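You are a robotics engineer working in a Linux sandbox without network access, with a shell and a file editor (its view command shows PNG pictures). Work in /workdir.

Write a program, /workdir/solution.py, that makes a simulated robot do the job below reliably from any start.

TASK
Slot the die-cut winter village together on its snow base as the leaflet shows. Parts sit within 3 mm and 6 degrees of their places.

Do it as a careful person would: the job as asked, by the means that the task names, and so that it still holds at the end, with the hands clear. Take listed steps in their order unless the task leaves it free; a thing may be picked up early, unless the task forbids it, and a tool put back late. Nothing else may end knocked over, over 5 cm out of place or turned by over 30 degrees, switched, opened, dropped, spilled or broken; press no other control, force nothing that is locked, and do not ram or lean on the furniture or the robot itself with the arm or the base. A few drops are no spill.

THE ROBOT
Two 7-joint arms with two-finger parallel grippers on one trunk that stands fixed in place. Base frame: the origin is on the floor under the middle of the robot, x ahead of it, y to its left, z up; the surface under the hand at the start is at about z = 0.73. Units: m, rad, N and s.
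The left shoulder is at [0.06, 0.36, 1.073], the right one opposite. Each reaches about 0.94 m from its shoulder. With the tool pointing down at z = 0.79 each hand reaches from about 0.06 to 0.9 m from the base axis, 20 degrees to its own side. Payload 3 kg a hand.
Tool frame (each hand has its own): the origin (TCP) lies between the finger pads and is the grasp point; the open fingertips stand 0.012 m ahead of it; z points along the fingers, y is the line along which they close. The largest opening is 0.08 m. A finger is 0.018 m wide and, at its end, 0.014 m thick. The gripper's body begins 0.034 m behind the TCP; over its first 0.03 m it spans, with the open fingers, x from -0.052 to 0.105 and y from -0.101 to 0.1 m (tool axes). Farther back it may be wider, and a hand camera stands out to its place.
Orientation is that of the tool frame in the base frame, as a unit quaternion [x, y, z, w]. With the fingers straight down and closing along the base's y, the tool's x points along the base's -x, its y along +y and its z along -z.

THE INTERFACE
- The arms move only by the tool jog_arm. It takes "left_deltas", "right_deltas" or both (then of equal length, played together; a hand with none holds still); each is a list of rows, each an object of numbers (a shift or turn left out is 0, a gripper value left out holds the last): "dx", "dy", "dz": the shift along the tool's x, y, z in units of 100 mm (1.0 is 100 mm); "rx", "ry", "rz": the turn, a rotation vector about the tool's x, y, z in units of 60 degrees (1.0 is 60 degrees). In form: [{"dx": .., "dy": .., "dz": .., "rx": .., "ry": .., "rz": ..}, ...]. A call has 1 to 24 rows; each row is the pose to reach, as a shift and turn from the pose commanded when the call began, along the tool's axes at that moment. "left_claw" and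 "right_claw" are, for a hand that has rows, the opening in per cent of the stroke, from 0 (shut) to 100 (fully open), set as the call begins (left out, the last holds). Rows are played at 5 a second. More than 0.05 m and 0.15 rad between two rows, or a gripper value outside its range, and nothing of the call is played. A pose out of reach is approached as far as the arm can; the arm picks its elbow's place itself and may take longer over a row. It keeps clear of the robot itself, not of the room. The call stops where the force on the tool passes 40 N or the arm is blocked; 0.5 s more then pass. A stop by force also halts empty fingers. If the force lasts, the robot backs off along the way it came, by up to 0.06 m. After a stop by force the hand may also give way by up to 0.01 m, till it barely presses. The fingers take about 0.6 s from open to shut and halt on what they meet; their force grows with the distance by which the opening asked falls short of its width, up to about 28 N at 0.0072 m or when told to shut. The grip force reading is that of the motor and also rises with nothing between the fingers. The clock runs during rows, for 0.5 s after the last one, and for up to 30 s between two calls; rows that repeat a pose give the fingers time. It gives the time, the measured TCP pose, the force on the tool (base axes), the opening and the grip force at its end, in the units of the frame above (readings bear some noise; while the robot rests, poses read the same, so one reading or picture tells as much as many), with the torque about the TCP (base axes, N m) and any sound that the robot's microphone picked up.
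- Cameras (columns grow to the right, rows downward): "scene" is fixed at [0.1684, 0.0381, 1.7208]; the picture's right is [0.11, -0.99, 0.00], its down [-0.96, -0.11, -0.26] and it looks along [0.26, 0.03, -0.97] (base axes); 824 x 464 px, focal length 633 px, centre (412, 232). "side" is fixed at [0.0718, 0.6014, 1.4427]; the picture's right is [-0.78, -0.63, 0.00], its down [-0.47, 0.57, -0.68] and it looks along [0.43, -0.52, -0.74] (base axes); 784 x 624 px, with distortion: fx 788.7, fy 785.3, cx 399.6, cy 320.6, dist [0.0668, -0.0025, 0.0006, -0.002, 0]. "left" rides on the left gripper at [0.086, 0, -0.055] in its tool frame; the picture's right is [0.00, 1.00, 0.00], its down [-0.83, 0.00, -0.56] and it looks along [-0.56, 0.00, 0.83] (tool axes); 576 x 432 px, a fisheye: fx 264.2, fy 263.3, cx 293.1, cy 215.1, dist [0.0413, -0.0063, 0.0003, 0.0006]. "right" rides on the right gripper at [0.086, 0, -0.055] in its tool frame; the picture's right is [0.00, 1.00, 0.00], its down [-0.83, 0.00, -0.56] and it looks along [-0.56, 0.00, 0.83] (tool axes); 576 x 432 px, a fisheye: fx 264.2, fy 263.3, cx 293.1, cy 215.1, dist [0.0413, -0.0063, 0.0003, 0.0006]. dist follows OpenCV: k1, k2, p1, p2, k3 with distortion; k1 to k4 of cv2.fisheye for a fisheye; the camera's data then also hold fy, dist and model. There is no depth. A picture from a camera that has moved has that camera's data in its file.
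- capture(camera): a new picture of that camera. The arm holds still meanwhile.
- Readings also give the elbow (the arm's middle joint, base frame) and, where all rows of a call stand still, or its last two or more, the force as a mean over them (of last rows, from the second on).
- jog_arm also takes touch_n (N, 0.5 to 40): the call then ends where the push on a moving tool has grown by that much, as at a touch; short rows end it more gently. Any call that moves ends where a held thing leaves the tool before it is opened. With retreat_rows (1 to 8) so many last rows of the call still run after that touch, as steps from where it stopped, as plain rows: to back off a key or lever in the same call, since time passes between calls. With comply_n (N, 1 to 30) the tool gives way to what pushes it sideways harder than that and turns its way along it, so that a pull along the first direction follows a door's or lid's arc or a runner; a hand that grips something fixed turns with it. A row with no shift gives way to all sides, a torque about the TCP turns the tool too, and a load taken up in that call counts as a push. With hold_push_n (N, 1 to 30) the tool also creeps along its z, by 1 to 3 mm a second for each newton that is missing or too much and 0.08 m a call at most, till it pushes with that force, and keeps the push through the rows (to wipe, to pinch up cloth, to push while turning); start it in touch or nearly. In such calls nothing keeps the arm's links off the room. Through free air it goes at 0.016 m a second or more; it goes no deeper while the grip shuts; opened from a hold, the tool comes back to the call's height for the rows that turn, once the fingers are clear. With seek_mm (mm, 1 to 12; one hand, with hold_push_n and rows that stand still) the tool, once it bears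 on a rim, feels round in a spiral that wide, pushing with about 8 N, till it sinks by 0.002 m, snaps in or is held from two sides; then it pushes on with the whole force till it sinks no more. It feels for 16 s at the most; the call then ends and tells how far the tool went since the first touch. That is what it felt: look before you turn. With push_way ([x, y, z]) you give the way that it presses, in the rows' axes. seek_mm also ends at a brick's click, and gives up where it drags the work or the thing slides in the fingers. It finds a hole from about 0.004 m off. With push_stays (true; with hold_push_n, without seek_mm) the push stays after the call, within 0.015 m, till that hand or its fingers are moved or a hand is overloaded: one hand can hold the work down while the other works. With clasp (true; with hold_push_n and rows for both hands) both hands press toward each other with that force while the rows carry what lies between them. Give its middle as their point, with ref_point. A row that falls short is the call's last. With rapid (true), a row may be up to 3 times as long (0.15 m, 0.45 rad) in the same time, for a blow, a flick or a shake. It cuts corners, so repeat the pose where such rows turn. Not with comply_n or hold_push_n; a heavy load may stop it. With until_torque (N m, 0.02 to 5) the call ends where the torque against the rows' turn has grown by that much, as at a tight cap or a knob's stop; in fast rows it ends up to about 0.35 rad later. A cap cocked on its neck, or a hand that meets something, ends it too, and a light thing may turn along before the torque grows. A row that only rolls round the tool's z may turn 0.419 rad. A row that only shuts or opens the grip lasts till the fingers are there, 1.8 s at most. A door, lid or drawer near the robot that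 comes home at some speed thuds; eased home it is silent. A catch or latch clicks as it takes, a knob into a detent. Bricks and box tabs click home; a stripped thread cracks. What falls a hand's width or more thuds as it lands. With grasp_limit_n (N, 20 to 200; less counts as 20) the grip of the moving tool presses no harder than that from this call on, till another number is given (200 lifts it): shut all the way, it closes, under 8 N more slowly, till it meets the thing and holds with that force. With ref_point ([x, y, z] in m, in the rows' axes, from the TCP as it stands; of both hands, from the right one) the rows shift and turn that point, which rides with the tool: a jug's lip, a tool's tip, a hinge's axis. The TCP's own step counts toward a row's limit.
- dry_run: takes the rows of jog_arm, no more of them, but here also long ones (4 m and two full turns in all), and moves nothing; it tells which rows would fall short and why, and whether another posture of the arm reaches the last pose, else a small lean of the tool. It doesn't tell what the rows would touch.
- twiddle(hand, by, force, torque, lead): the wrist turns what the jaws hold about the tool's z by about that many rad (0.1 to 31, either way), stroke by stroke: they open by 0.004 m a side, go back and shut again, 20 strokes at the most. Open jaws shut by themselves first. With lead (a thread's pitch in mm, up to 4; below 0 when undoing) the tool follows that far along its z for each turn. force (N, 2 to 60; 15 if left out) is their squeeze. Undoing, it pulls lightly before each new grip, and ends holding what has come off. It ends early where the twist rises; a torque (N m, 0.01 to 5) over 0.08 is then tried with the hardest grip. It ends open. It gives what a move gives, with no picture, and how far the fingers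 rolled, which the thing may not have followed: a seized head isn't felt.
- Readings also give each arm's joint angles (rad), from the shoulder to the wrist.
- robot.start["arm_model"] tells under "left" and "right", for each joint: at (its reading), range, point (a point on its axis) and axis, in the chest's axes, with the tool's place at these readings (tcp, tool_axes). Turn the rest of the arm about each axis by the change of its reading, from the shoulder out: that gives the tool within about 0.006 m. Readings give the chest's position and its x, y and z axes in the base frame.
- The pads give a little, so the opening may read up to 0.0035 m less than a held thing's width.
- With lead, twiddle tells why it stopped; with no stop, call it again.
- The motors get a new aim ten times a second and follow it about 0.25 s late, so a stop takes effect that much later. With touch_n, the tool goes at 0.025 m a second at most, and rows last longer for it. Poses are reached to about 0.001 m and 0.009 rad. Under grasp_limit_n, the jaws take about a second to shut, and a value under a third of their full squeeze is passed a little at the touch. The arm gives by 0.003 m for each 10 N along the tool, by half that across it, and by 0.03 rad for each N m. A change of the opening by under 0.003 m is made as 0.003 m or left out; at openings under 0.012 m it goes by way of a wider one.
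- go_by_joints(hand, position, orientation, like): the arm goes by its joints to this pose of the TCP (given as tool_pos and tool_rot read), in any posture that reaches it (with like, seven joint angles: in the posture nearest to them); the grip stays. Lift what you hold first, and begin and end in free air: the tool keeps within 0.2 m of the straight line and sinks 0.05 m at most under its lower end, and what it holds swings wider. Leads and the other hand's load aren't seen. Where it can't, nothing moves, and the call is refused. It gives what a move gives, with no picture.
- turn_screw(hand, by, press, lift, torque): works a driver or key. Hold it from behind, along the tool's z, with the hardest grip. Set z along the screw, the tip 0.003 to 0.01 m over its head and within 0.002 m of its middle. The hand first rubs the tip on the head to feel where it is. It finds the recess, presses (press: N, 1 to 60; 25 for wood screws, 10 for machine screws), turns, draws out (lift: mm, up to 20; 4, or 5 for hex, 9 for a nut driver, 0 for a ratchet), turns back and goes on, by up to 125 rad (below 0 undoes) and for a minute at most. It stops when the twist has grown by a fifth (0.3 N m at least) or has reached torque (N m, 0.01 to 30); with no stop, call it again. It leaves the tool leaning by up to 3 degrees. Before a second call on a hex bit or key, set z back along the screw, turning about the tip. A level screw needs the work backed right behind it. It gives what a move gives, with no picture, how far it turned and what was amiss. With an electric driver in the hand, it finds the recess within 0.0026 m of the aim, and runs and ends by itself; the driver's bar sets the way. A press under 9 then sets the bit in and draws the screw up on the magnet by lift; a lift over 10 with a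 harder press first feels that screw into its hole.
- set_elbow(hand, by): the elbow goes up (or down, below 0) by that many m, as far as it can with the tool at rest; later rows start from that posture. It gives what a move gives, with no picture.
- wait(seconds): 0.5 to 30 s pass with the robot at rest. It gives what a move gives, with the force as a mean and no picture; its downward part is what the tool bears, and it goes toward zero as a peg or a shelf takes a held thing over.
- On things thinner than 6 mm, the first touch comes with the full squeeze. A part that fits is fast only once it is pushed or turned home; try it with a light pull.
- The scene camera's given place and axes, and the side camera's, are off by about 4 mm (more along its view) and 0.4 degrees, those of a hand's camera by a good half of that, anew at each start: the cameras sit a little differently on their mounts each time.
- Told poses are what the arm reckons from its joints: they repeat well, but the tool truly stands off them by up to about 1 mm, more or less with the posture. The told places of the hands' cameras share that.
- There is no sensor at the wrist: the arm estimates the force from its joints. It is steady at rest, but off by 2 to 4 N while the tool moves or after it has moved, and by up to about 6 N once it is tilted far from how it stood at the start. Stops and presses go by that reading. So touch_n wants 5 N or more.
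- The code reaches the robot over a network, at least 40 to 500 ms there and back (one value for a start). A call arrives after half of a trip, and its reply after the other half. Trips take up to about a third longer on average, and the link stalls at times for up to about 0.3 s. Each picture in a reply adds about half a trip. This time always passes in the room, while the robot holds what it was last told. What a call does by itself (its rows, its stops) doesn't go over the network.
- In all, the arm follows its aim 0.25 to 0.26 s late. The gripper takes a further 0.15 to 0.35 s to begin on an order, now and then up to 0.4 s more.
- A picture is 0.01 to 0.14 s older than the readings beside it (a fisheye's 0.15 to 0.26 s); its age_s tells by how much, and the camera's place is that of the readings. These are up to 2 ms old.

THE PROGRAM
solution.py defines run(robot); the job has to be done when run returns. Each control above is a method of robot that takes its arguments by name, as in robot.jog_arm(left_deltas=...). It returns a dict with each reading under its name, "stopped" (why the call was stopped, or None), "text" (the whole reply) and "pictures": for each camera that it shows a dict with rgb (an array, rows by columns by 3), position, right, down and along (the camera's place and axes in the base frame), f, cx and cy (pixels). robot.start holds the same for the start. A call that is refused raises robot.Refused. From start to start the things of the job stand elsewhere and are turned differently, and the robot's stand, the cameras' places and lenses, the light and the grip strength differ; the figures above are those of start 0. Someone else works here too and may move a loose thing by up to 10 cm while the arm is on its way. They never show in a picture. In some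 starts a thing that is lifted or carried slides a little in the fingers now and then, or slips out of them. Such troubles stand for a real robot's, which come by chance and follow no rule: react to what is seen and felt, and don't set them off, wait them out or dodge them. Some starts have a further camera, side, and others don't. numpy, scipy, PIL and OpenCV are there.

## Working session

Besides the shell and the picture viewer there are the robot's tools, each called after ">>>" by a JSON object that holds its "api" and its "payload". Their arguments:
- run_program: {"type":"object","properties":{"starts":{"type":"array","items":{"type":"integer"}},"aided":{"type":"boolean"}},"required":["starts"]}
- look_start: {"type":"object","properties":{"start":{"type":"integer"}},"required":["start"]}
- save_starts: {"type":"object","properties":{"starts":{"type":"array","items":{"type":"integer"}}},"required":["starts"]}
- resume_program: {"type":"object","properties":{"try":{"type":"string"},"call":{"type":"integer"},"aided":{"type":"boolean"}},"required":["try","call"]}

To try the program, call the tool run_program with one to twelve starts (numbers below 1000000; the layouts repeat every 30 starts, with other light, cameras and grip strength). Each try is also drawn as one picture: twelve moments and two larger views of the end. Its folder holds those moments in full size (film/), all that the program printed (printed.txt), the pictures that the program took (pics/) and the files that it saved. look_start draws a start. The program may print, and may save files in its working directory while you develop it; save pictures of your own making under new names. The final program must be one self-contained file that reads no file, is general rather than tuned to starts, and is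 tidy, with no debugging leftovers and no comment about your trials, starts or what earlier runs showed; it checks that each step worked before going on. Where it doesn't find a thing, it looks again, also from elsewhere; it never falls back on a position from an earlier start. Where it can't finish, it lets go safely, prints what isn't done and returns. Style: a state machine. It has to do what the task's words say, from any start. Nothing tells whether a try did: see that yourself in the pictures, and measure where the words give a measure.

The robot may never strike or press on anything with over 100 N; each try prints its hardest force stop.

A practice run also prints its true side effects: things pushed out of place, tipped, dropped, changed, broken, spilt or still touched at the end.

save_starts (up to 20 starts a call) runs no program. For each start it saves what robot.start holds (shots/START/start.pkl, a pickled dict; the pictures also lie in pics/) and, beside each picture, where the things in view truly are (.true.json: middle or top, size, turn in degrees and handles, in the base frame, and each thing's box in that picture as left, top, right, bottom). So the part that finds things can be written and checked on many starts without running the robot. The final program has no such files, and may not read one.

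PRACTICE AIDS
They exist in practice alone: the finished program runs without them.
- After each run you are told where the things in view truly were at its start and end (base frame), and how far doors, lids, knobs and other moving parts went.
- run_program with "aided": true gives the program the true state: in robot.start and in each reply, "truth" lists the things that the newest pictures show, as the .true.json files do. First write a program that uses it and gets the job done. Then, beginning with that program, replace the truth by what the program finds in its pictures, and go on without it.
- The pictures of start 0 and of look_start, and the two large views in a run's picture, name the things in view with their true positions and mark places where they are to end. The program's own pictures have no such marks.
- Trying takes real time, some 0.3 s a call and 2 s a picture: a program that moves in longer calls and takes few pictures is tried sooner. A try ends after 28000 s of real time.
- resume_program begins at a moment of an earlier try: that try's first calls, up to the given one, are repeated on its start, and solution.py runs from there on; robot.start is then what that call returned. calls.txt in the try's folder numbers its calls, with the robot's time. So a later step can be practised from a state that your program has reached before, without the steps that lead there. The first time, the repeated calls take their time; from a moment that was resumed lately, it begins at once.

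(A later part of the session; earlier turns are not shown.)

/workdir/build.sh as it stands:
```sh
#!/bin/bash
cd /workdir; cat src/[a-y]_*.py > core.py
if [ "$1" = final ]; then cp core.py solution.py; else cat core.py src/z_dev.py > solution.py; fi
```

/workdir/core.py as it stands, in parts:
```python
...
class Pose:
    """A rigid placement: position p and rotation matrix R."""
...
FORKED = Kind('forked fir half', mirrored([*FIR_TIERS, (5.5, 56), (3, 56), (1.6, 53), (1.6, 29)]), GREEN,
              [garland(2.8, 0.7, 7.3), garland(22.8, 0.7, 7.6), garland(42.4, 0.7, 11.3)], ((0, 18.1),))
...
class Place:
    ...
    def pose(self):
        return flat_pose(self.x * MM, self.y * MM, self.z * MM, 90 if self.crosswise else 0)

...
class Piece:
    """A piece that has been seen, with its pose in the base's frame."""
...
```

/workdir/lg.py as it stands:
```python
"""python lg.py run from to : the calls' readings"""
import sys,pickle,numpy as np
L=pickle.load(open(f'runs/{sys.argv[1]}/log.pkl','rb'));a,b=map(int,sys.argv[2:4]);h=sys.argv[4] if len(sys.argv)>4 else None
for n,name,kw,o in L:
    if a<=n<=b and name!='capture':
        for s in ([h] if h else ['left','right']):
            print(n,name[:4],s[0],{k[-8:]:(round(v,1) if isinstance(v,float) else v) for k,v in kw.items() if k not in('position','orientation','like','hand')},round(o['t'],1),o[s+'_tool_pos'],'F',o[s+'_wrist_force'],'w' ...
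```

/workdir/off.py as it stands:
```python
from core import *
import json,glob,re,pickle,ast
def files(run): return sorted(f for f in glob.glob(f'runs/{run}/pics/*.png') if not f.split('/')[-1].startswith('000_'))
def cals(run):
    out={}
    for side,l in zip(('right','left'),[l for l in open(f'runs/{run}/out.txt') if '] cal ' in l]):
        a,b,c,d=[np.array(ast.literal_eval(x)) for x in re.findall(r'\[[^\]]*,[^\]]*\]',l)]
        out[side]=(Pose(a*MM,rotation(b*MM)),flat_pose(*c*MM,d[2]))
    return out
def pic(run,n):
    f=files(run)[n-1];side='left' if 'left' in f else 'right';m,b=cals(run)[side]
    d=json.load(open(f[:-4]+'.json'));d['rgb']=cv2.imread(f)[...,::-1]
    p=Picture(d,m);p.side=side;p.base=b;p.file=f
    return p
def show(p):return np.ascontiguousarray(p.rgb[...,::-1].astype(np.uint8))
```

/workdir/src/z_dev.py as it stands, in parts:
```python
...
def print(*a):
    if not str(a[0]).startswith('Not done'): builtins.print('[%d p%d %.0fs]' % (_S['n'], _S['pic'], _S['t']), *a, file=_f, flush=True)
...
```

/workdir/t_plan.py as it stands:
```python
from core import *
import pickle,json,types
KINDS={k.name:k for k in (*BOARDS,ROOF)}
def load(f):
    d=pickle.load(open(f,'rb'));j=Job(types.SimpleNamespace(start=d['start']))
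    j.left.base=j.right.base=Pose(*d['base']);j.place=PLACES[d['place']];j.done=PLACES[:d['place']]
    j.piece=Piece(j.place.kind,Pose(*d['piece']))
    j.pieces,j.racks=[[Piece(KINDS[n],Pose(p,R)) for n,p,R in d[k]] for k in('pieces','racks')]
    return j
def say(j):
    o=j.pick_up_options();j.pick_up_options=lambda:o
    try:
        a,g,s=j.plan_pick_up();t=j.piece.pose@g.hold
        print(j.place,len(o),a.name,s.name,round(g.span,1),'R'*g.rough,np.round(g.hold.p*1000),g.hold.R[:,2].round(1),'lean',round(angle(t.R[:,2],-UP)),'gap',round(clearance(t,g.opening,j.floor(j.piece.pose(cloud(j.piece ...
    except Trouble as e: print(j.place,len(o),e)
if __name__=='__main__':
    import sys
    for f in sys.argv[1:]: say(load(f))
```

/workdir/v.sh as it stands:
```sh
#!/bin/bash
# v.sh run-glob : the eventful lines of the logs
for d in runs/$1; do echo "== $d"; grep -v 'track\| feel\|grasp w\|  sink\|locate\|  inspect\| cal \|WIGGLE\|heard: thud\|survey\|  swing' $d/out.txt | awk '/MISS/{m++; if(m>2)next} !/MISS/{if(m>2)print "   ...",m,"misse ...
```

>>> {"api": "run_program", "payload": {"starts": [6,9,23], "aided": true}}

```text
start 6: the program ran to its end; ended at 1564 s after 629 calls; force stops 1, the hardest at 75 N; side effects: none; picture: runs/027_start6/film.png
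truly, at the start (base frame, m): night sky backdrop middle [0.61, 0.317, 0.798], turned -90.0 degrees; red cottage side middle [0.4, 0.36, 0.768], turned -90.0 degrees; red cottage gable middle [0.47, 0.274, 0.78], turned -90.0 degrees; red cottage side middle [0.4, -0.272, 0.768], turned -90.0 degrees; red cottage gable middle [0.61, -0.25, 0.78], turned -90.0 degrees; blue cottage side middle [0.4, 0.274, 0.768], turned -90.0 degrees; blue cottage gable middle [0.54, 0.36, 0.78], turned -90.0 degrees; blue cottage side middle [0.4, -0.142, 0.768], turned -90.0 degrees; blue cottage gable middle [0.47, -0.164, 0.78], turned -90.0 degrees; green forked fir half middle [0.47, 0.36, 0.78], turned -90.0 degrees; teal starred fir half middle [0.54, 0.274, 0.786], turned -90.0 degrees; green forked fir half middle [0.54, -0.164, 0.78], turned -90.0 degrees; teal starred fir half middle [0.61, -0.164, 0.786], turned -90.0 degrees; green forked fir half middle [0.47, -0.25, 0.78], turned -90.0 degrees; teal starred fir half middle [0.54, -0.25, 0.786], turned -90.0 degrees; board snowman middle [0.4, -0.207, 0.776], turned -90.0 degrees
truly, at the end (base frame, m): night sky backdrop middle [0.598, 0.055, 0.8], turned -89.0 degrees; red cottage side middle [0.545, 0.125, 0.77], turned 1.0 degrees; red cottage gable middle [0.568, 0.103, 0.782], turned -89.0 degrees; red cottage side middle [0.546, 0.08, 0.77], turned -179.0 degrees; red cottage gable middle [0.578, -0.119, 0.758], turned -53.0 degrees; blue cottage side middle [0.547, -0.016, 0.77], turned 1.0 degrees; blue cottage gable middle [0.542, 0.36, 0.78], turned -89.0 degrees; blue cottage side middle [0.546, 0.029, 0.77], turned -179.0 degrees; blue cottage gable middle [0.569, 0.007, 0.782], turned -89.0 degrees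; green forked fir half middle [0.472, 0.359, 0.78], turned -89.0 degrees; teal starred fir half middle [0.543, 0.274, 0.786], turned -89.0 degrees; green forked fir half middle [0.551, -0.164, 0.78], turned -89.0 degrees; teal starred fir half middle [0.621, -0.163, 0.786], turned -89.0 degrees; green forked fir half middle [0.482, -0.251, 0.78], turned -89.0 degrees; teal starred fir half middle [0.552, -0.25, 0.786], turned -89.0 degrees; board snowman middle [0.506, -0.052, 0.778], turned -89.0 degrees

start 9: the program ran to its end; ended at 1281 s after 569 calls; force stops 0; side effects: none; picture: runs/027_start9/film.png
truly, at the start (base frame, m): night sky backdrop middle [0.56, 0.267, 0.798], turned -90.0 degrees; red cottage side middle [0.35, 0.31, 0.768], turned -90.0 degrees; red cottage gable middle [0.42, 0.224, 0.78], turned -90.0 degrees; red cottage side middle [0.35, -0.322, 0.768], turned -90.0 degrees; red cottage gable middle [0.56, -0.3, 0.78], turned -90.0 degrees; blue cottage side middle [0.35, 0.224, 0.768], turned -90.0 degrees; blue cottage gable middle [0.49, 0.31, 0.78], turned -90.0 degrees; blue cottage side middle [0.35, -0.192, 0.768], turned -90.0 degrees; blue cottage gable middle [0.42, -0.214, 0.78], turned -90.0 degrees; green forked fir half middle [0.42, 0.31, 0.78], turned -90.0 degrees; teal starred fir half middle [0.49, 0.224, 0.786], turned -90.0 degrees; green forked fir half middle [0.49, -0.214, 0.78], turned -90.0 degrees; teal starred fir half middle [0.56, -0.214, 0.786], turned -90.0 degrees; green forked fir half middle [0.42, -0.3, 0.78], turned -90.0 degrees; teal starred fir half middle [0.49, -0.3, 0.786], turned -90.0 degrees; board snowman middle [0.35, -0.257, 0.776], turned -90.0 degrees
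truly, at the end (base frame, m): night sky backdrop middle [0.538, 0.005, 0.8], turned -90.0 degrees; red cottage side middle [0.489, 0.075, 0.77], turned 0.0 degrees; red cottage gable middle [0.511, 0.053, 0.782], turned -90.0 degrees; red cottage side middle [0.489, 0.03, 0.77], turned -180.0 degrees; red cottage gable middle [0.466, 0.053, 0.782], turned -90.0 degrees; blue cottage side middle [0.489, -0.021, 0.77], turned 0.0 degrees; blue cottage gable middle [0.466, -0.043, 0.782], turned -90.0 degrees; blue cottage side middle [0.489, -0.066, 0.77], turned 180.0 degrees; blue cottage gable middle [0.511, -0.043, 0.782], turned -90.0 degrees; green forked fir half middle [0.511, 0.117, 0.782], turned -90.0 degrees; teal starred fir half middle [0.511, 0.117, 0.797], turned 0.0 degrees; green forked fir half middle [0.511, -0.107, 0.782], turned -90.0 degrees; teal starred fir half middle [0.51, -0.107, 0.797], turned -180.0 degrees; green forked fir half middle [0.451, 0.113, 0.782], turned -90.0 degrees; teal starred fir half middle [0.45, 0.112, 0.797], turned -180.0 degrees; board snowman middle [0.447, -0.101, 0.778], turned -90.0 degrees

start 23: the program ran to its end; ended at 1220 s after 576 calls; force stops 0; side effects: none; picture: runs/027_start23/film.png
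truly, at the start (base frame, m): night sky backdrop middle [0.61, 0.367, 0.798], turned -90.0 degrees; red cottage side middle [0.4, 0.41, 0.768], turned -90.0 degrees; red cottage gable middle [0.47, 0.324, 0.78], turned -90.0 degrees; red cottage side middle [0.4, -0.222, 0.768], turned -90.0 degrees; red cottage gable middle [0.61, -0.2, 0.78], turned -90.0 degrees; blue cottage side middle [0.4, 0.324, 0.768], turned -90.0 degrees; blue cottage gable middle [0.54, 0.41, 0.78], turned -90.0 degrees; blue cottage side middle [0.4, -0.092, 0.768], turned -90.0 degrees; blue cottage gable middle [0.47, -0.114, 0.78], turned -90.0 degrees; green forked fir half middle [0.47, 0.41, 0.78], turned -90.0 degrees; teal starred fir half middle [0.54, 0.324, 0.786], turned -90.0 degrees; green forked fir half middle [0.54, -0.114, 0.78], turned -90.0 degrees; teal starred fir half middle [0.61, -0.114, 0.786], turned -90.0 degrees; green forked fir half middle [0.47, -0.2, 0.78], turned -90.0 degrees; teal starred fir half middle [0.54, -0.2, 0.786], turned -90.0 degrees; board snowman middle [0.4, -0.157, 0.776], turned -90.0 degrees
truly, at the end (base frame, m): night sky backdrop middle [0.588, 0.106, 0.8], turned -90.0 degrees; red cottage side middle [0.539, 0.176, 0.77], turned 0.0 degrees; red cottage gable middle [0.561, 0.153, 0.782], turned -90.0 degrees; red cottage side middle [0.539, 0.131, 0.77], turned 180.0 degrees; red cottage gable middle [0.516, 0.154, 0.782], turned -90.0 degrees; blue cottage side middle [0.539, 0.08, 0.77], turned 0.0 degrees; blue cottage gable middle [0.516, 0.057, 0.782], turned -90.0 degrees; blue cottage side middle [0.539, 0.035, 0.77], turned -1.0 degrees; blue cottage gable middle [0.561, 0.057, 0.782], turned -90.0 degrees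; green forked fir half middle [0.56, 0.217, 0.782], turned -90.0 degrees; teal starred fir half middle [0.561, 0.217, 0.797], turned 0.0 degrees; green forked fir half middle [0.56, -0.007, 0.782], turned -90.0 degrees; teal starred fir half middle [0.56, -0.007, 0.797], turned 180.0 degrees; green forked fir half middle [0.5, 0.213, 0.782], turned -90.0 degrees; teal starred fir half middle [0.5, 0.213, 0.797], turned -180.0 degrees; board snowman middle [0.497, -0.001, 0.778], turned -90.0 degrees
```

```bash
cd /workdir; ./v.sh '027_start6' 190 70
```

```text
== runs/027_start6
[0 p0 0s] drops {}
[52 p15 98s] MOVED snowman [-134.4, -262.6, -2.2] 2.8 0.084
[52 p15 98s] MOVED blue side [-136.5, 218.4, -2.2] 4.9 0.097
[52 p15 98s] MOVED roof [-154.9, 68.4, -13.5] 2.5 0.05
[52 p15 98s] MOVED forked fir half [-65.2, 304.9, -2.2] 2.3 0.074
[77 p19 142s] LOCATE: the snowman is not where it was
[88 p21 161s]   sight 0.75 [0.35, -0.13, 0.83]
[94 p24 190s]   measure 0.5 [335.0, -127.0, 837.0] n [-0.16, -0.87, 0.46] up [-0.93, 0.29, 0.23] err [-61.4, 79.0, 59.7] -90.0 0
[98 p25 200s]   sight 0.74 [0.37, -0.13, 0.83]
[104 p28 228s]   measure 0.41 [343.0, -100.0, 853.0] n [-0.37, -0.76, 0.53] up [-0.87, 0.49, 0.11] err [-53.1, 105.1, 76.7] -90.0 0
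[114 p32 269s]   measure 0.22 [331.0, -204.0, 780.0] n [0.39, -0.55, 0.74] up [-0.91, -0.09, 0.41] err [-65.1, 3.6, 2.7] -90.0 0
[118 p33 279s]   sight 0.73 [0.35, -0.14, 0.83]
[124 p36 308s]   measure 0.8 [325.0, -140.0, 803.0] n [-0.53, -0.77, 0.34] up [-0.79, 0.6, 0.13] err [-71.6, 64.3, 26.6] -90.0 0
[134 p40 345s]   measure 0.08 [387.0, -251.0, 842.0] n [-0.42, 0.89, -0.17] up [-0.9, -0.39, 0.19] err [-8.7, -41.9, 65.7] -90.0 0
[215 p54 492s] LOCATE: the blue side is not where it was
[225 p56 506s]   sight 0.51 [0.41, 0.3, 0.81]
[229 p57 530s]   sight 0.51 [0.52, 0.27, 0.74]
[233 p58 554s]   sight 0.48 [0.45, 0.26, 0.79]
[237 p59 578s]   sight 0.46 [0.38, 0.23, 0.8]
[241 p60 597s]   sight 0.42 [0.51, 0.05, 0.82]
[345 p77 786s] STOP stopped in row 10 (right hand): the held thing left the tool; the commanded pose is now the measured one
[345 p77 786s] CARRY: stopped in row 10 (right hand): the held thing left the tool; the commanded pose is now the measured one
[360 p82 821s]   measure 0.94 [546.0, -121.0, 759.0] n [0.27, -0.02, 0.96] up [-0.85, -0.47, 0.23] err [-0.9, 0.2, 0.5] -63.0 76
[360 p82 821s] PLAN red gable at (-18.5, 48) right span 48.0 hold [10.0, 0.0, 29.0] [-0.9, 0.0, -0.4] lean 13 gap PUT_DOWN 
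[364 p82 843s] PICK_UP: the fingers met something on their way to the piece
[380 p87 883s]   measure 0.93 [546.0, -121.0, 758.0] n [0.28, -0.02, 0.96] up [-0.85, -0.47, 0.24] err [-1.1, 0.3, 0.2] -63.0 76
[380 p87 883s] PLAN red gable at (-18.5, 48) right span 48.0 hold [12.0, 0.0, 27.0] [-0.8, 0.0, -0.6] lean 24 gap PUT_DOWN 
[384 p87 902s] PICK_UP: the fingers met something on their way to the piece
[400 p92 938s]   measure 0.93 [547.0, -121.0, 758.0] n [0.28, -0.03, 0.96] up [-0.85, -0.47, 0.23] err [-0.9, 0.1, 0.5] -63.0 76
[400 p92 938s] PLAN red gable at (-18.5, 48) right span 48.0 hold [12.0, 0.0, 17.0] [-0.8, 0.0, -0.6] lean 24 gap PUT_DOWN 
[404 p92 958s] PICK_UP: the fingers met something on their way to the piece
[420 p97 995s]   measure 0.94 [547.0, -121.0, 759.0] n [0.28, -0.02, 0.96] up [-0.85, -0.47, 0.23] err [-0.7, 0.1, 0.5] -63.0 76
[420 p97 995s] PLAN red gable at (-18.5, 48) right span 48.0 hold [10.0, 0.0, 29.0] [-0.9, 0.0, -0.4] lean 13 gap PUT_DOWN 
[424 p97 1012s] PICK_UP: the fingers met something on their way to the piece
[440 p102 1048s]   measure 0.94 [546.0, -121.0, 758.0] n [0.28, -0.02, 0.96] up [-0.85, -0.47, 0.23] err [-0.9, 0.1, 0.4] -63.0 76
[440 p102 1048s] PLAN red gable at (-18.5, 48) right span 48.0 hold [12.0, 0.0, 17.0] [-0.8, 0.0, -0.6] lean 24 gap PUT_DOWN 
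[444 p102 1066s] PICK_UP: the fingers met something on their way to the piece
[460 p107 1099s]   measure 0.94 [547.0, -121.0, 759.0] n [0.27, -0.03, 0.96] up [-0.85, -0.47, 0.23] err [-0.7, 0.1, 0.6] -63.0 76
[460 p107 1099s] PLAN red gable at (-18.5, 48) right span 48.0 hold [12.0, 0.0, 27.0] [-0.8, 0.0, -0.6] lean 24 gap PUT_DOWN 
[464 p107 1119s] PICK_UP: the fingers met something on their way to the piece
[480 p112 1155s]   measure 0.94 [546.0, -121.0, 758.0] n [0.28, -0.02, 0.96] up [-0.85, -0.47, 0.23] err [-1.0, 0.4, -0.2] -63.0 76
[480 p112 1155s] PLAN red gable at (-18.5, 48) right span 48.0 hold [6.0, 0.0, 32.0] [-0.8, 0.0, -0.6] lean 24 gap PUT_DOWN 
[484 p112 1175s] PICK_UP: the fingers met something on their way to the piece
[500 p117 1212s]   measure 0.94 [547.0, -121.0, 758.0] n [0.27, -0.02, 0.96] up [-0.85, -0.47, 0.23] err [-0.6, 0.1, 0.4] -63.0 77
[500 p117 1212s] PLAN red gable at (-18.5, 48) right span 48.0 hold [10.0, 0.0, 29.0] [-0.9, 0.0, -0.4] lean 14 gap PUT_DOWN 
[504 p117 1230s] PICK_UP: the fingers met something on their way to the piece
[520 p122 1263s]   measure 0.92 [547.0, -121.0, 759.0] n [0.26, -0.03, 0.97] up [-0.86, -0.47, 0.22] err [-0.7, 0.1, 0.8] -63.0 77
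[520 p122 1263s] PLAN red gable at (-18.5, 48) right span 64.5 hold [11.0, -5.0, 24.0] [-1.0, -0.2, 0.0] lean 13 gap PUT_DOWN 
[525 p122 1287s] PICK_UP: the piece is not between the fingers
[541 p127 1321s]   measure 0.95 [563.0, -127.0, 755.0] n [0.18, -0.01, 0.98] up [-0.71, -0.69, 0.12] err [-0.3, -0.7, 0.3] -47.0 83
[541 p127 1321s] PLAN red gable at (-18.5, 48) right span 48.0 hold [12.0, 0.0, 30.0] [-0.7, 0.0, -0.7] lean 42 gap PUT_DOWN 
[544 p127 1339s] STOP stopped in row 9 (right hand): the force on the tool passed its limit at 75 N (the readings are from after the stop); the commanded pose is now the me
[544 p127 1339s] PICK_UP: stopped in row 9 (right hand): the force on the tool passed its limit at 75 N (the readings are from after the stop); the commanded pose is now the measured one
[560 p132 1373s]   measure 0.95 [563.0, -126.0, 754.0] n [0.18, -0.01, 0.98] up [-0.71, -0.69, 0.12] err [-0.3, -0.5, -0.2] -47.0 83
[560 p132 1373s] PLAN red gable at (-18.5, 48) right span 54.7 hold [5.0, 9.0, 11.0] [-1.0, -0.1, -0.1] lean 0 gap PUT_DOWN ROUGH
[564 p132 1391s] PICK_UP: the fingers met something on their way to the piece
[580 p137 1425s]   measure 0.94 [562.0, -126.0, 755.0] n [0.18, -0.01, 0.98] up [-0.71, -0.69, 0.13] err [-0.6, -0.5, 0.4] -47.0 83
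[580 p137 1425s] PLAN red gable at (-18.5, 48) right span 48.0 hold [12.0, 0.0, 30.0] [-0.7, 0.0, -0.7] lean 41 gap PUT_DOWN 
[584 p137 1445s] PICK_UP: the fingers met something on their way to the piece
[600 p142 1481s]   measure 0.95 [563.0, -127.0, 755.0] n [0.18, -0.01, 0.98] up [-0.71, -0.69, 0.13] err [-0.4, -0.6, 0.5] -47.0 83
[600 p142 1481s] PLAN red gable at (-18.5, 48) right span 36.0 hold [13.0, 8.0, 27.0] [-0.9, -0.4, 0.2] lean 24 gap PUT_DOWN ROUGH
[605 p142 1501s] PICK_UP: the piece is not between the fingers
[611 p143 1510s] SHOVED [7.7, -0.4, 0.0]
[621 p147 1536s]   measure 0.94 [574.0, -121.0, 759.0] n [0.06, 0.26, 0.97] up [-0.81, -0.56, 0.2] err [-0.6, 0.3, -0.2] -53.0 79
[621 p147 1536s] PLAN red gable at (-18.5, 48) right span 26.0 hold [10.0, -7.0, 36.0] [-1.0, 0.2, -0.2] lean 0 gap PUT_DOWN ROUGH
[625 p147 1555s] PICK_UP: the fingers met something on their way to the piece
[629 p147 1564s] cpu 676
```

```bash
cd /workdir && ./v.sh '027_start9' 150 30;  ./v.sh '027_start23' 150 30
```

```text
== runs/027_start9
[0 p0 0s] drops {}
[48 p14 98s] MOVED snowman [-136.0, -262.1, -2.2] 6.1 0.074
[48 p14 98s] MOVED blue side [-136.0, -196.3, -2.2] 0.8 0.082
[48 p14 98s] MOVED roof [-174.8, 99.3, -9.9] 5.3 0.095
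[48 p14 98s] MOVED forked fir half [5.2, -218.4, -2.2] 2.3 0.071
[73 p18 144s] LOCATE: the snowman is not where it was
[83 p20 160s]   sight 0.71 [0.53, -0.35, 0.83]
[89 p23 191s]   measure 0.24 [528.0, -335.0, 824.0] n [-0.83, -0.11, -0.55] up [-0.24, 0.95, 0.19] err [179.5, -82.2, 46.8] -90.0 0
[99 p27 232s]   measure -0.09 [320.0, -241.0, 755.0] n [-0.05, -0.97, 0.23] up [-0.74, 0.19, 0.64] err [-27.2, 15.0, -23.9] -90.0 0
[109 p31 273s]   measure 0.5 [354.0, -327.0, 784.0] n [0.5, -0.48, -0.72] up [0.86, 0.37, 0.35] err [-0.1, -71.1, 6.9] -90.0 0
[113 p32 284s]   sight 0.74 [0.49, -0.33, 0.79]
[119 p35 315s]   measure 0.13 [490.0, -356.0, 795.0] n [-0.97, -0.24, -0.05] up [0.25, -0.94, -0.24] err [139.0, -95.3, 20.0] -90.0 0
[129 p39 354s]   measure 0.75 [341.0, -253.0, 760.0] n [1.0, 0.01, 0.05] up [-0.05, 0.02, 1.0] err [-8.7, 3.5, -20.3] -90.0 0
[150 p43 400s]   MISS [-0.9, 0.2, 8.1]
[153 p43 404s]   MISS [0.2, -0.7, 7.9]
[206 p51 503s] LOCATE: the blue side is not where it was
[216 p53 518s]   sight 0.51 [0.33, -0.27, 0.8]
[220 p54 544s]   sight 0.5 [0.47, -0.24, 0.8]
[224 p55 568s]   sight 0.45 [0.4, -0.26, 0.8]
[228 p56 592s]   sight 0.45 [0.44, -0.09, 0.83]
[232 p57 617s]   sight 0.63 [0.55, -0.15, 0.78]
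[435 p91 1009s] LOCATE: the forked fir half is not where it was
[451 p96 1053s]   measure 0.86 [489.0, -214.0, 784.0] n [1.0, 0.0, -0.0] up [0.0, -0.0, 1.0] err [-0.6, -0.1, -0.6] -90.0 0
[451 p96 1053s] PLAN forked fir half at (26, -112) right span 3.0 hold [0.0, 0.0, 52.0] [0.0, -0.0, -1.0] lean 0 gap CARRY 
[561 p113 1267s] ADJUST backdrop at (53, 0)
[569 p114 1281s] cpu 341
== runs/027_start23
[0 p0 0s] drops {}
[52 p15 106s] MOVED snowman [-135.8, -261.6, -2.2] 1.8 0.065
[52 p15 106s] MOVED blue side [-136.1, -195.9, -2.2] 1.8 0.051
[52 p15 106s] MOVED roof [-211.1, -173.0, -11.8] 0.6 0.093
[52 p15 106s] MOVED forked fir half [5.4, -218.9, -2.2] 5.2 0.07
[77 p19 154s] LOCATE: the snowman is not where it was
[85 p20 169s] ELBOW -479.0 [0.3602, -0.1083, 0.9679] [0.721, -0.312, -0.023, 2.702, -0.016, 0.75, -0.862]
[93 p24 200s]   measure 0.34 [391.0, -222.0, 840.0] n [0.32, 0.78, 0.53] up [-0.94, 0.31, 0.12] err [-4.9, -65.9, 63.7] -90.0 0
[97 p25 211s]   sight 0.65 [0.39, -0.21, 0.84]
[103 p28 240s]   measure 0.15 [412.0, -216.0, 837.0] n [0.13, -0.97, 0.23] up [0.94, 0.2, 0.29] err [8.1, -60.0, 60.2] -90.0 0
[105 p28 249s] ELBOW -491.9 [0.3796, -0.198, 0.968] [0.48, -0.428, -0.012, 2.805, -0.009, 0.757, -1.098]
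[113 p32 280s]   measure 0.54 [339.0, -155.0, 868.0] n [-0.79, -0.46, 0.4] up [-0.07, 0.72, 0.69] err [-60.7, -0.8, 88.8] -90.0 0
[117 p33 291s]   sight 0.63 [0.35, -0.08, 0.84]
[121 p34 320s]   sight 0.57 [0.33, -0.06, 0.78]
[194 p46 479s] LOCATE: the blue side is not where it was
[204 p48 495s]   sight 0.48 [0.41, -0.17, 0.81]
[214 p52 546s]   measure 0.9 [399.0, -92.0, 772.0] n [1.0, -0.0, -0.01] up [0.01, -0.01, 1.0] err [-0.6, -0.1, 0.1] -90.0 0
[214 p52 546s] PLAN blue side at (4, -70.5) left span 3.0 hold [-0.0, -9.0, 30.0] [-0.0, 0.0, -1.0] lean 1 gap CARRY 
[269 p59 659s]   MISS [0.4, -0.1, 8.2]
[272 p59 664s]   MISS [0.8, 0.3, 8.2]
[346 p70 799s] LOCATE: the roof is not where it was
[355 p72 813s]   sight 0 None
[365 p76 825s]   measure 0.91 [342.0, 45.0, 770.0] n [-0.32, 0.95, -0.01] up [-0.02, 0.0, 1.0]
[365 p76 825s] PLAN roof at (4, 48) left span 3.0 hold [0.0, 0.0, 42.0] [0.0, -0.0, -1.0] lean 1 gap CARRY 
[389 p78 877s] ADJUST roof at (4, 48)
[551 p104 1177s] ADJUST roof at (4, 48)
[568 p107 1207s] ADJUST backdrop at (53, 0)
[576 p108 1220s] cpu 239
```

```bash
cd /workdir && grep -n 'feel True' runs/027_start6/out.txt | tail -13 | cut -c1-120; python lg.py 027_start6 362 365 right;  python lg.py 027_start6 542 546 right; python - <<'E'
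from off import *
ims=[show(pic('027_start6',n)) for n in (80,81,82,130)]
ims=[cv2.resize(i[20:330,90:500],None,fx=1.5,fy=1.5,interpolation=cv2.INTER_CUBIC) for i in ims]
cv2.imwrite('v/a.png',np.vstack([np.hstack(ims[:2]),np.hstack(ims[2:])]))
E
```

```text
63:[290 p69 695s]   feel True rest [0.1, -0.2, 2.3] F [0.7, 0.3, 2.7] w 2.2
86:[364 p82 843s]   feel True rest [-1.1, -4.0, 16.7] F [0.6, 1.0, 3.0] w 57.0
90:[384 p87 902s]   feel True rest [-5.3, -6.6, 20.8] F [-1.3, -0.4, 1.6] w 56.9
94:[404 p92 958s]   feel True rest [-3.5, -6.8, 22.0] F [-1.2, 0.3, 1.2] w 57.4
98:[424 p97 1012s]   feel True rest [-1.0, -3.5, 16.2] F [-0.3, -1.3, 2.8] w 57.1
102:[444 p102 1066s]   feel True rest [-6.0, -6.8, 22.0] F [-0.5, 0.6, 0.8] w 57.0
106:[464 p107 1119s]   feel True rest [-5.3, -6.7, 20.6] F [1.5, -1.2, 2.0] w 57.2
110:[484 p112 1175s]   feel True rest [-4.9, -7.2, 22.3] F [-0.6, -1.2, 1.7] w 56.8
114:[504 p117 1230s]   feel True rest [-0.7, -3.6, 16.8] F [0.5, 1.1, 2.5] w 57.1
118:[524 p122 1284s]   feel True rest [0.4, 0.2, 2.3] F [-0.6, 0.7, 2.2] w 73.1
126:[564 p132 1391s]   feel True rest [0.8, 0.2, 10.0] F [-0.9, 1.0, 2.5] w 63.2
130:[584 p137 1445s]   feel True rest [-6.6, -15.6, 23.7] F [-2.0, -1.3, 5.4] w 56.8
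138:[625 p147 1555s]   feel True rest [0.5, -0.6, 18.8] F [0.6, 0.8, 1.9] w 35.0
362 go_b r {} 838.9 [0.5491, -0.1214, 0.9682] F [0.3, -0.2, 1.7] w 0.02 
363 jog_ r {'ght_claw': np.float64(71.2)} 841.2 [0.5462, -0.1265, 0.7925] F [1.2, 1.0, 1.7] w 0.057 
364 jog_ r {'touch_n': 8.0} 843.1 [0.5475, -0.1253, 0.7847] F [0.6, 1.0, 3.0] w 0.057 stopped in row 7 (right hand): the force on the tool changed by as muc
365 jog_ r {'ght_claw': 78.8} 844.9 [0.5475, -0.1253, 0.7847] F [0.4, -0.4, 1.4] w 0.063 
542 jog_ r {} 1332.4 [0.63, -0.0733, 0.9686] F [0.4, 1.3, 0.5] w 0.02 
543 go_b r {} 1336.6 [0.5637, -0.1282, 0.9688] F [-1.0, 0.0, 1.7] w 0.02 
544 jog_ r {'ght_claw': np.float64(71.2)} 1338.9 [0.5548, -0.1414, 0.7935] F [-1.0, -0.7, 2.4] w 0.057 stopped in row 9 (right hand): the force on the tool passed its limit 
545 jog_ r {'ght_claw': 78.8} 1340.9 [0.5548, -0.1415, 0.7936] F [-1.2, -0.7, 1.8] w 0.063 
546 jog_ r {} 1342.4 [0.5543, -0.142, 0.8887] F [-0.8, 0.0, 1.2] w 0.063 
```

View /workdir/v/a.png

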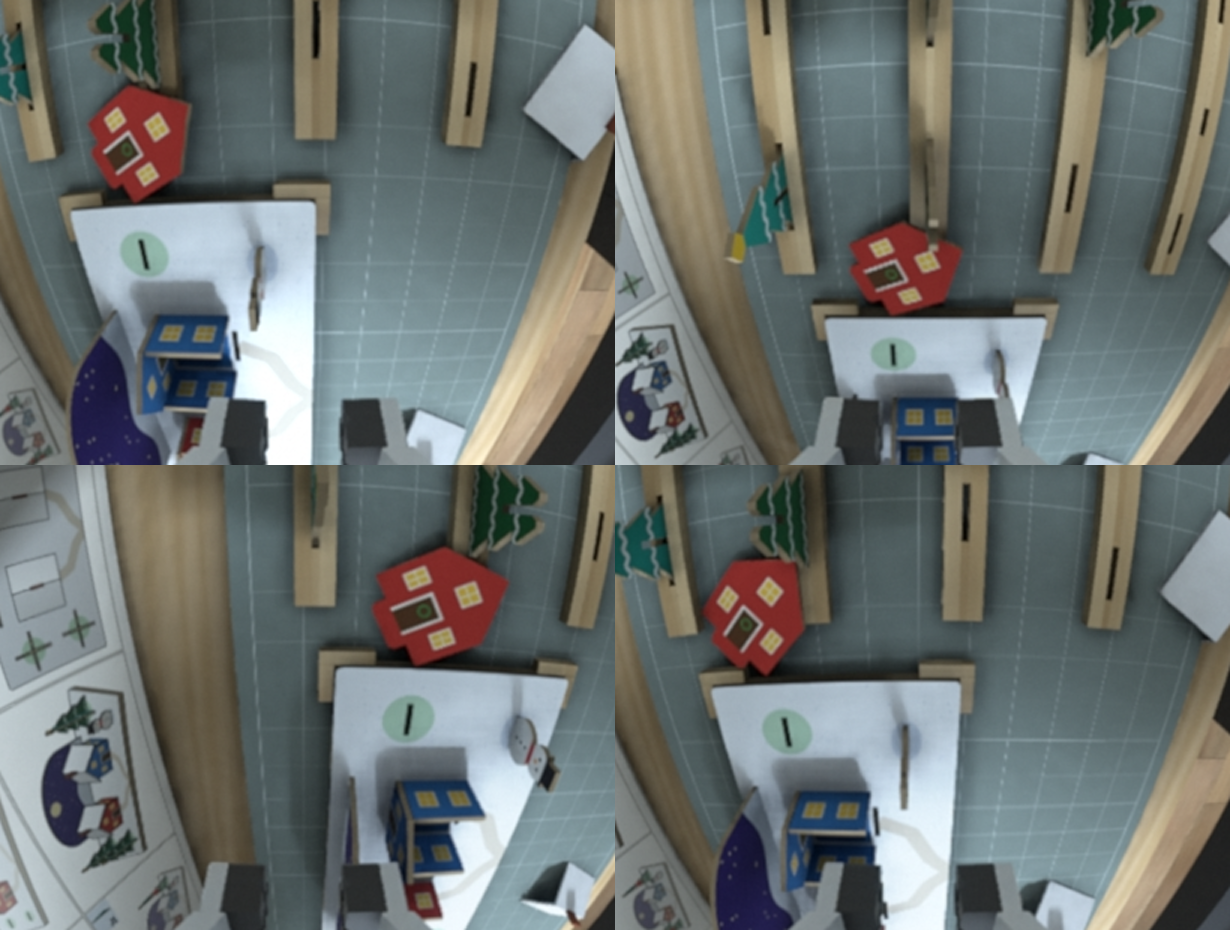

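```bash
cd /workdir && export OMP_NUM_THREADS=1 && ./build.sh final && python - <<'E'
from t_plan import *
for f in ('plan360','plan541'):
    j=load(f'runs/027_start6/{f}.pkl')
    if f=='plan360': print([(p.kind.name[:6],np.round(p.pose.p[:2]*1000).tolist()) for p in j.pieces])
    j.pieces.append(Piece(FORKED,Pose([.005,-.219,-.0022])))
    say(j)
E
```

```text
[('blue g', [5.0, 305.0]), ('forked', [-114.0, 360.0]), ('starre', [6.0, -306.0]), ('roof', [-196.0, 97.0]), ('forked', [-66.0, 305.0]), ('starre', [76.0, -219.0]), ('starre', [6.0, 219.0]), ('roof', [-203.0, -200.0]), ('forked', [-65.0, -304.0])]
red gable at (-18.5, 48) 194 right PUT_DOWN 25.3 R [10.  7. 40.] [-1.  -0.1 -0.2] lean 0 gap 6.8 1.8
red gable at (-18.5, 48) 46 right PUT_DOWN 54.7 R [ 5.  9. 11.] [-1.  -0.1 -0.1] lean 0 gap 3.6 5.1
```

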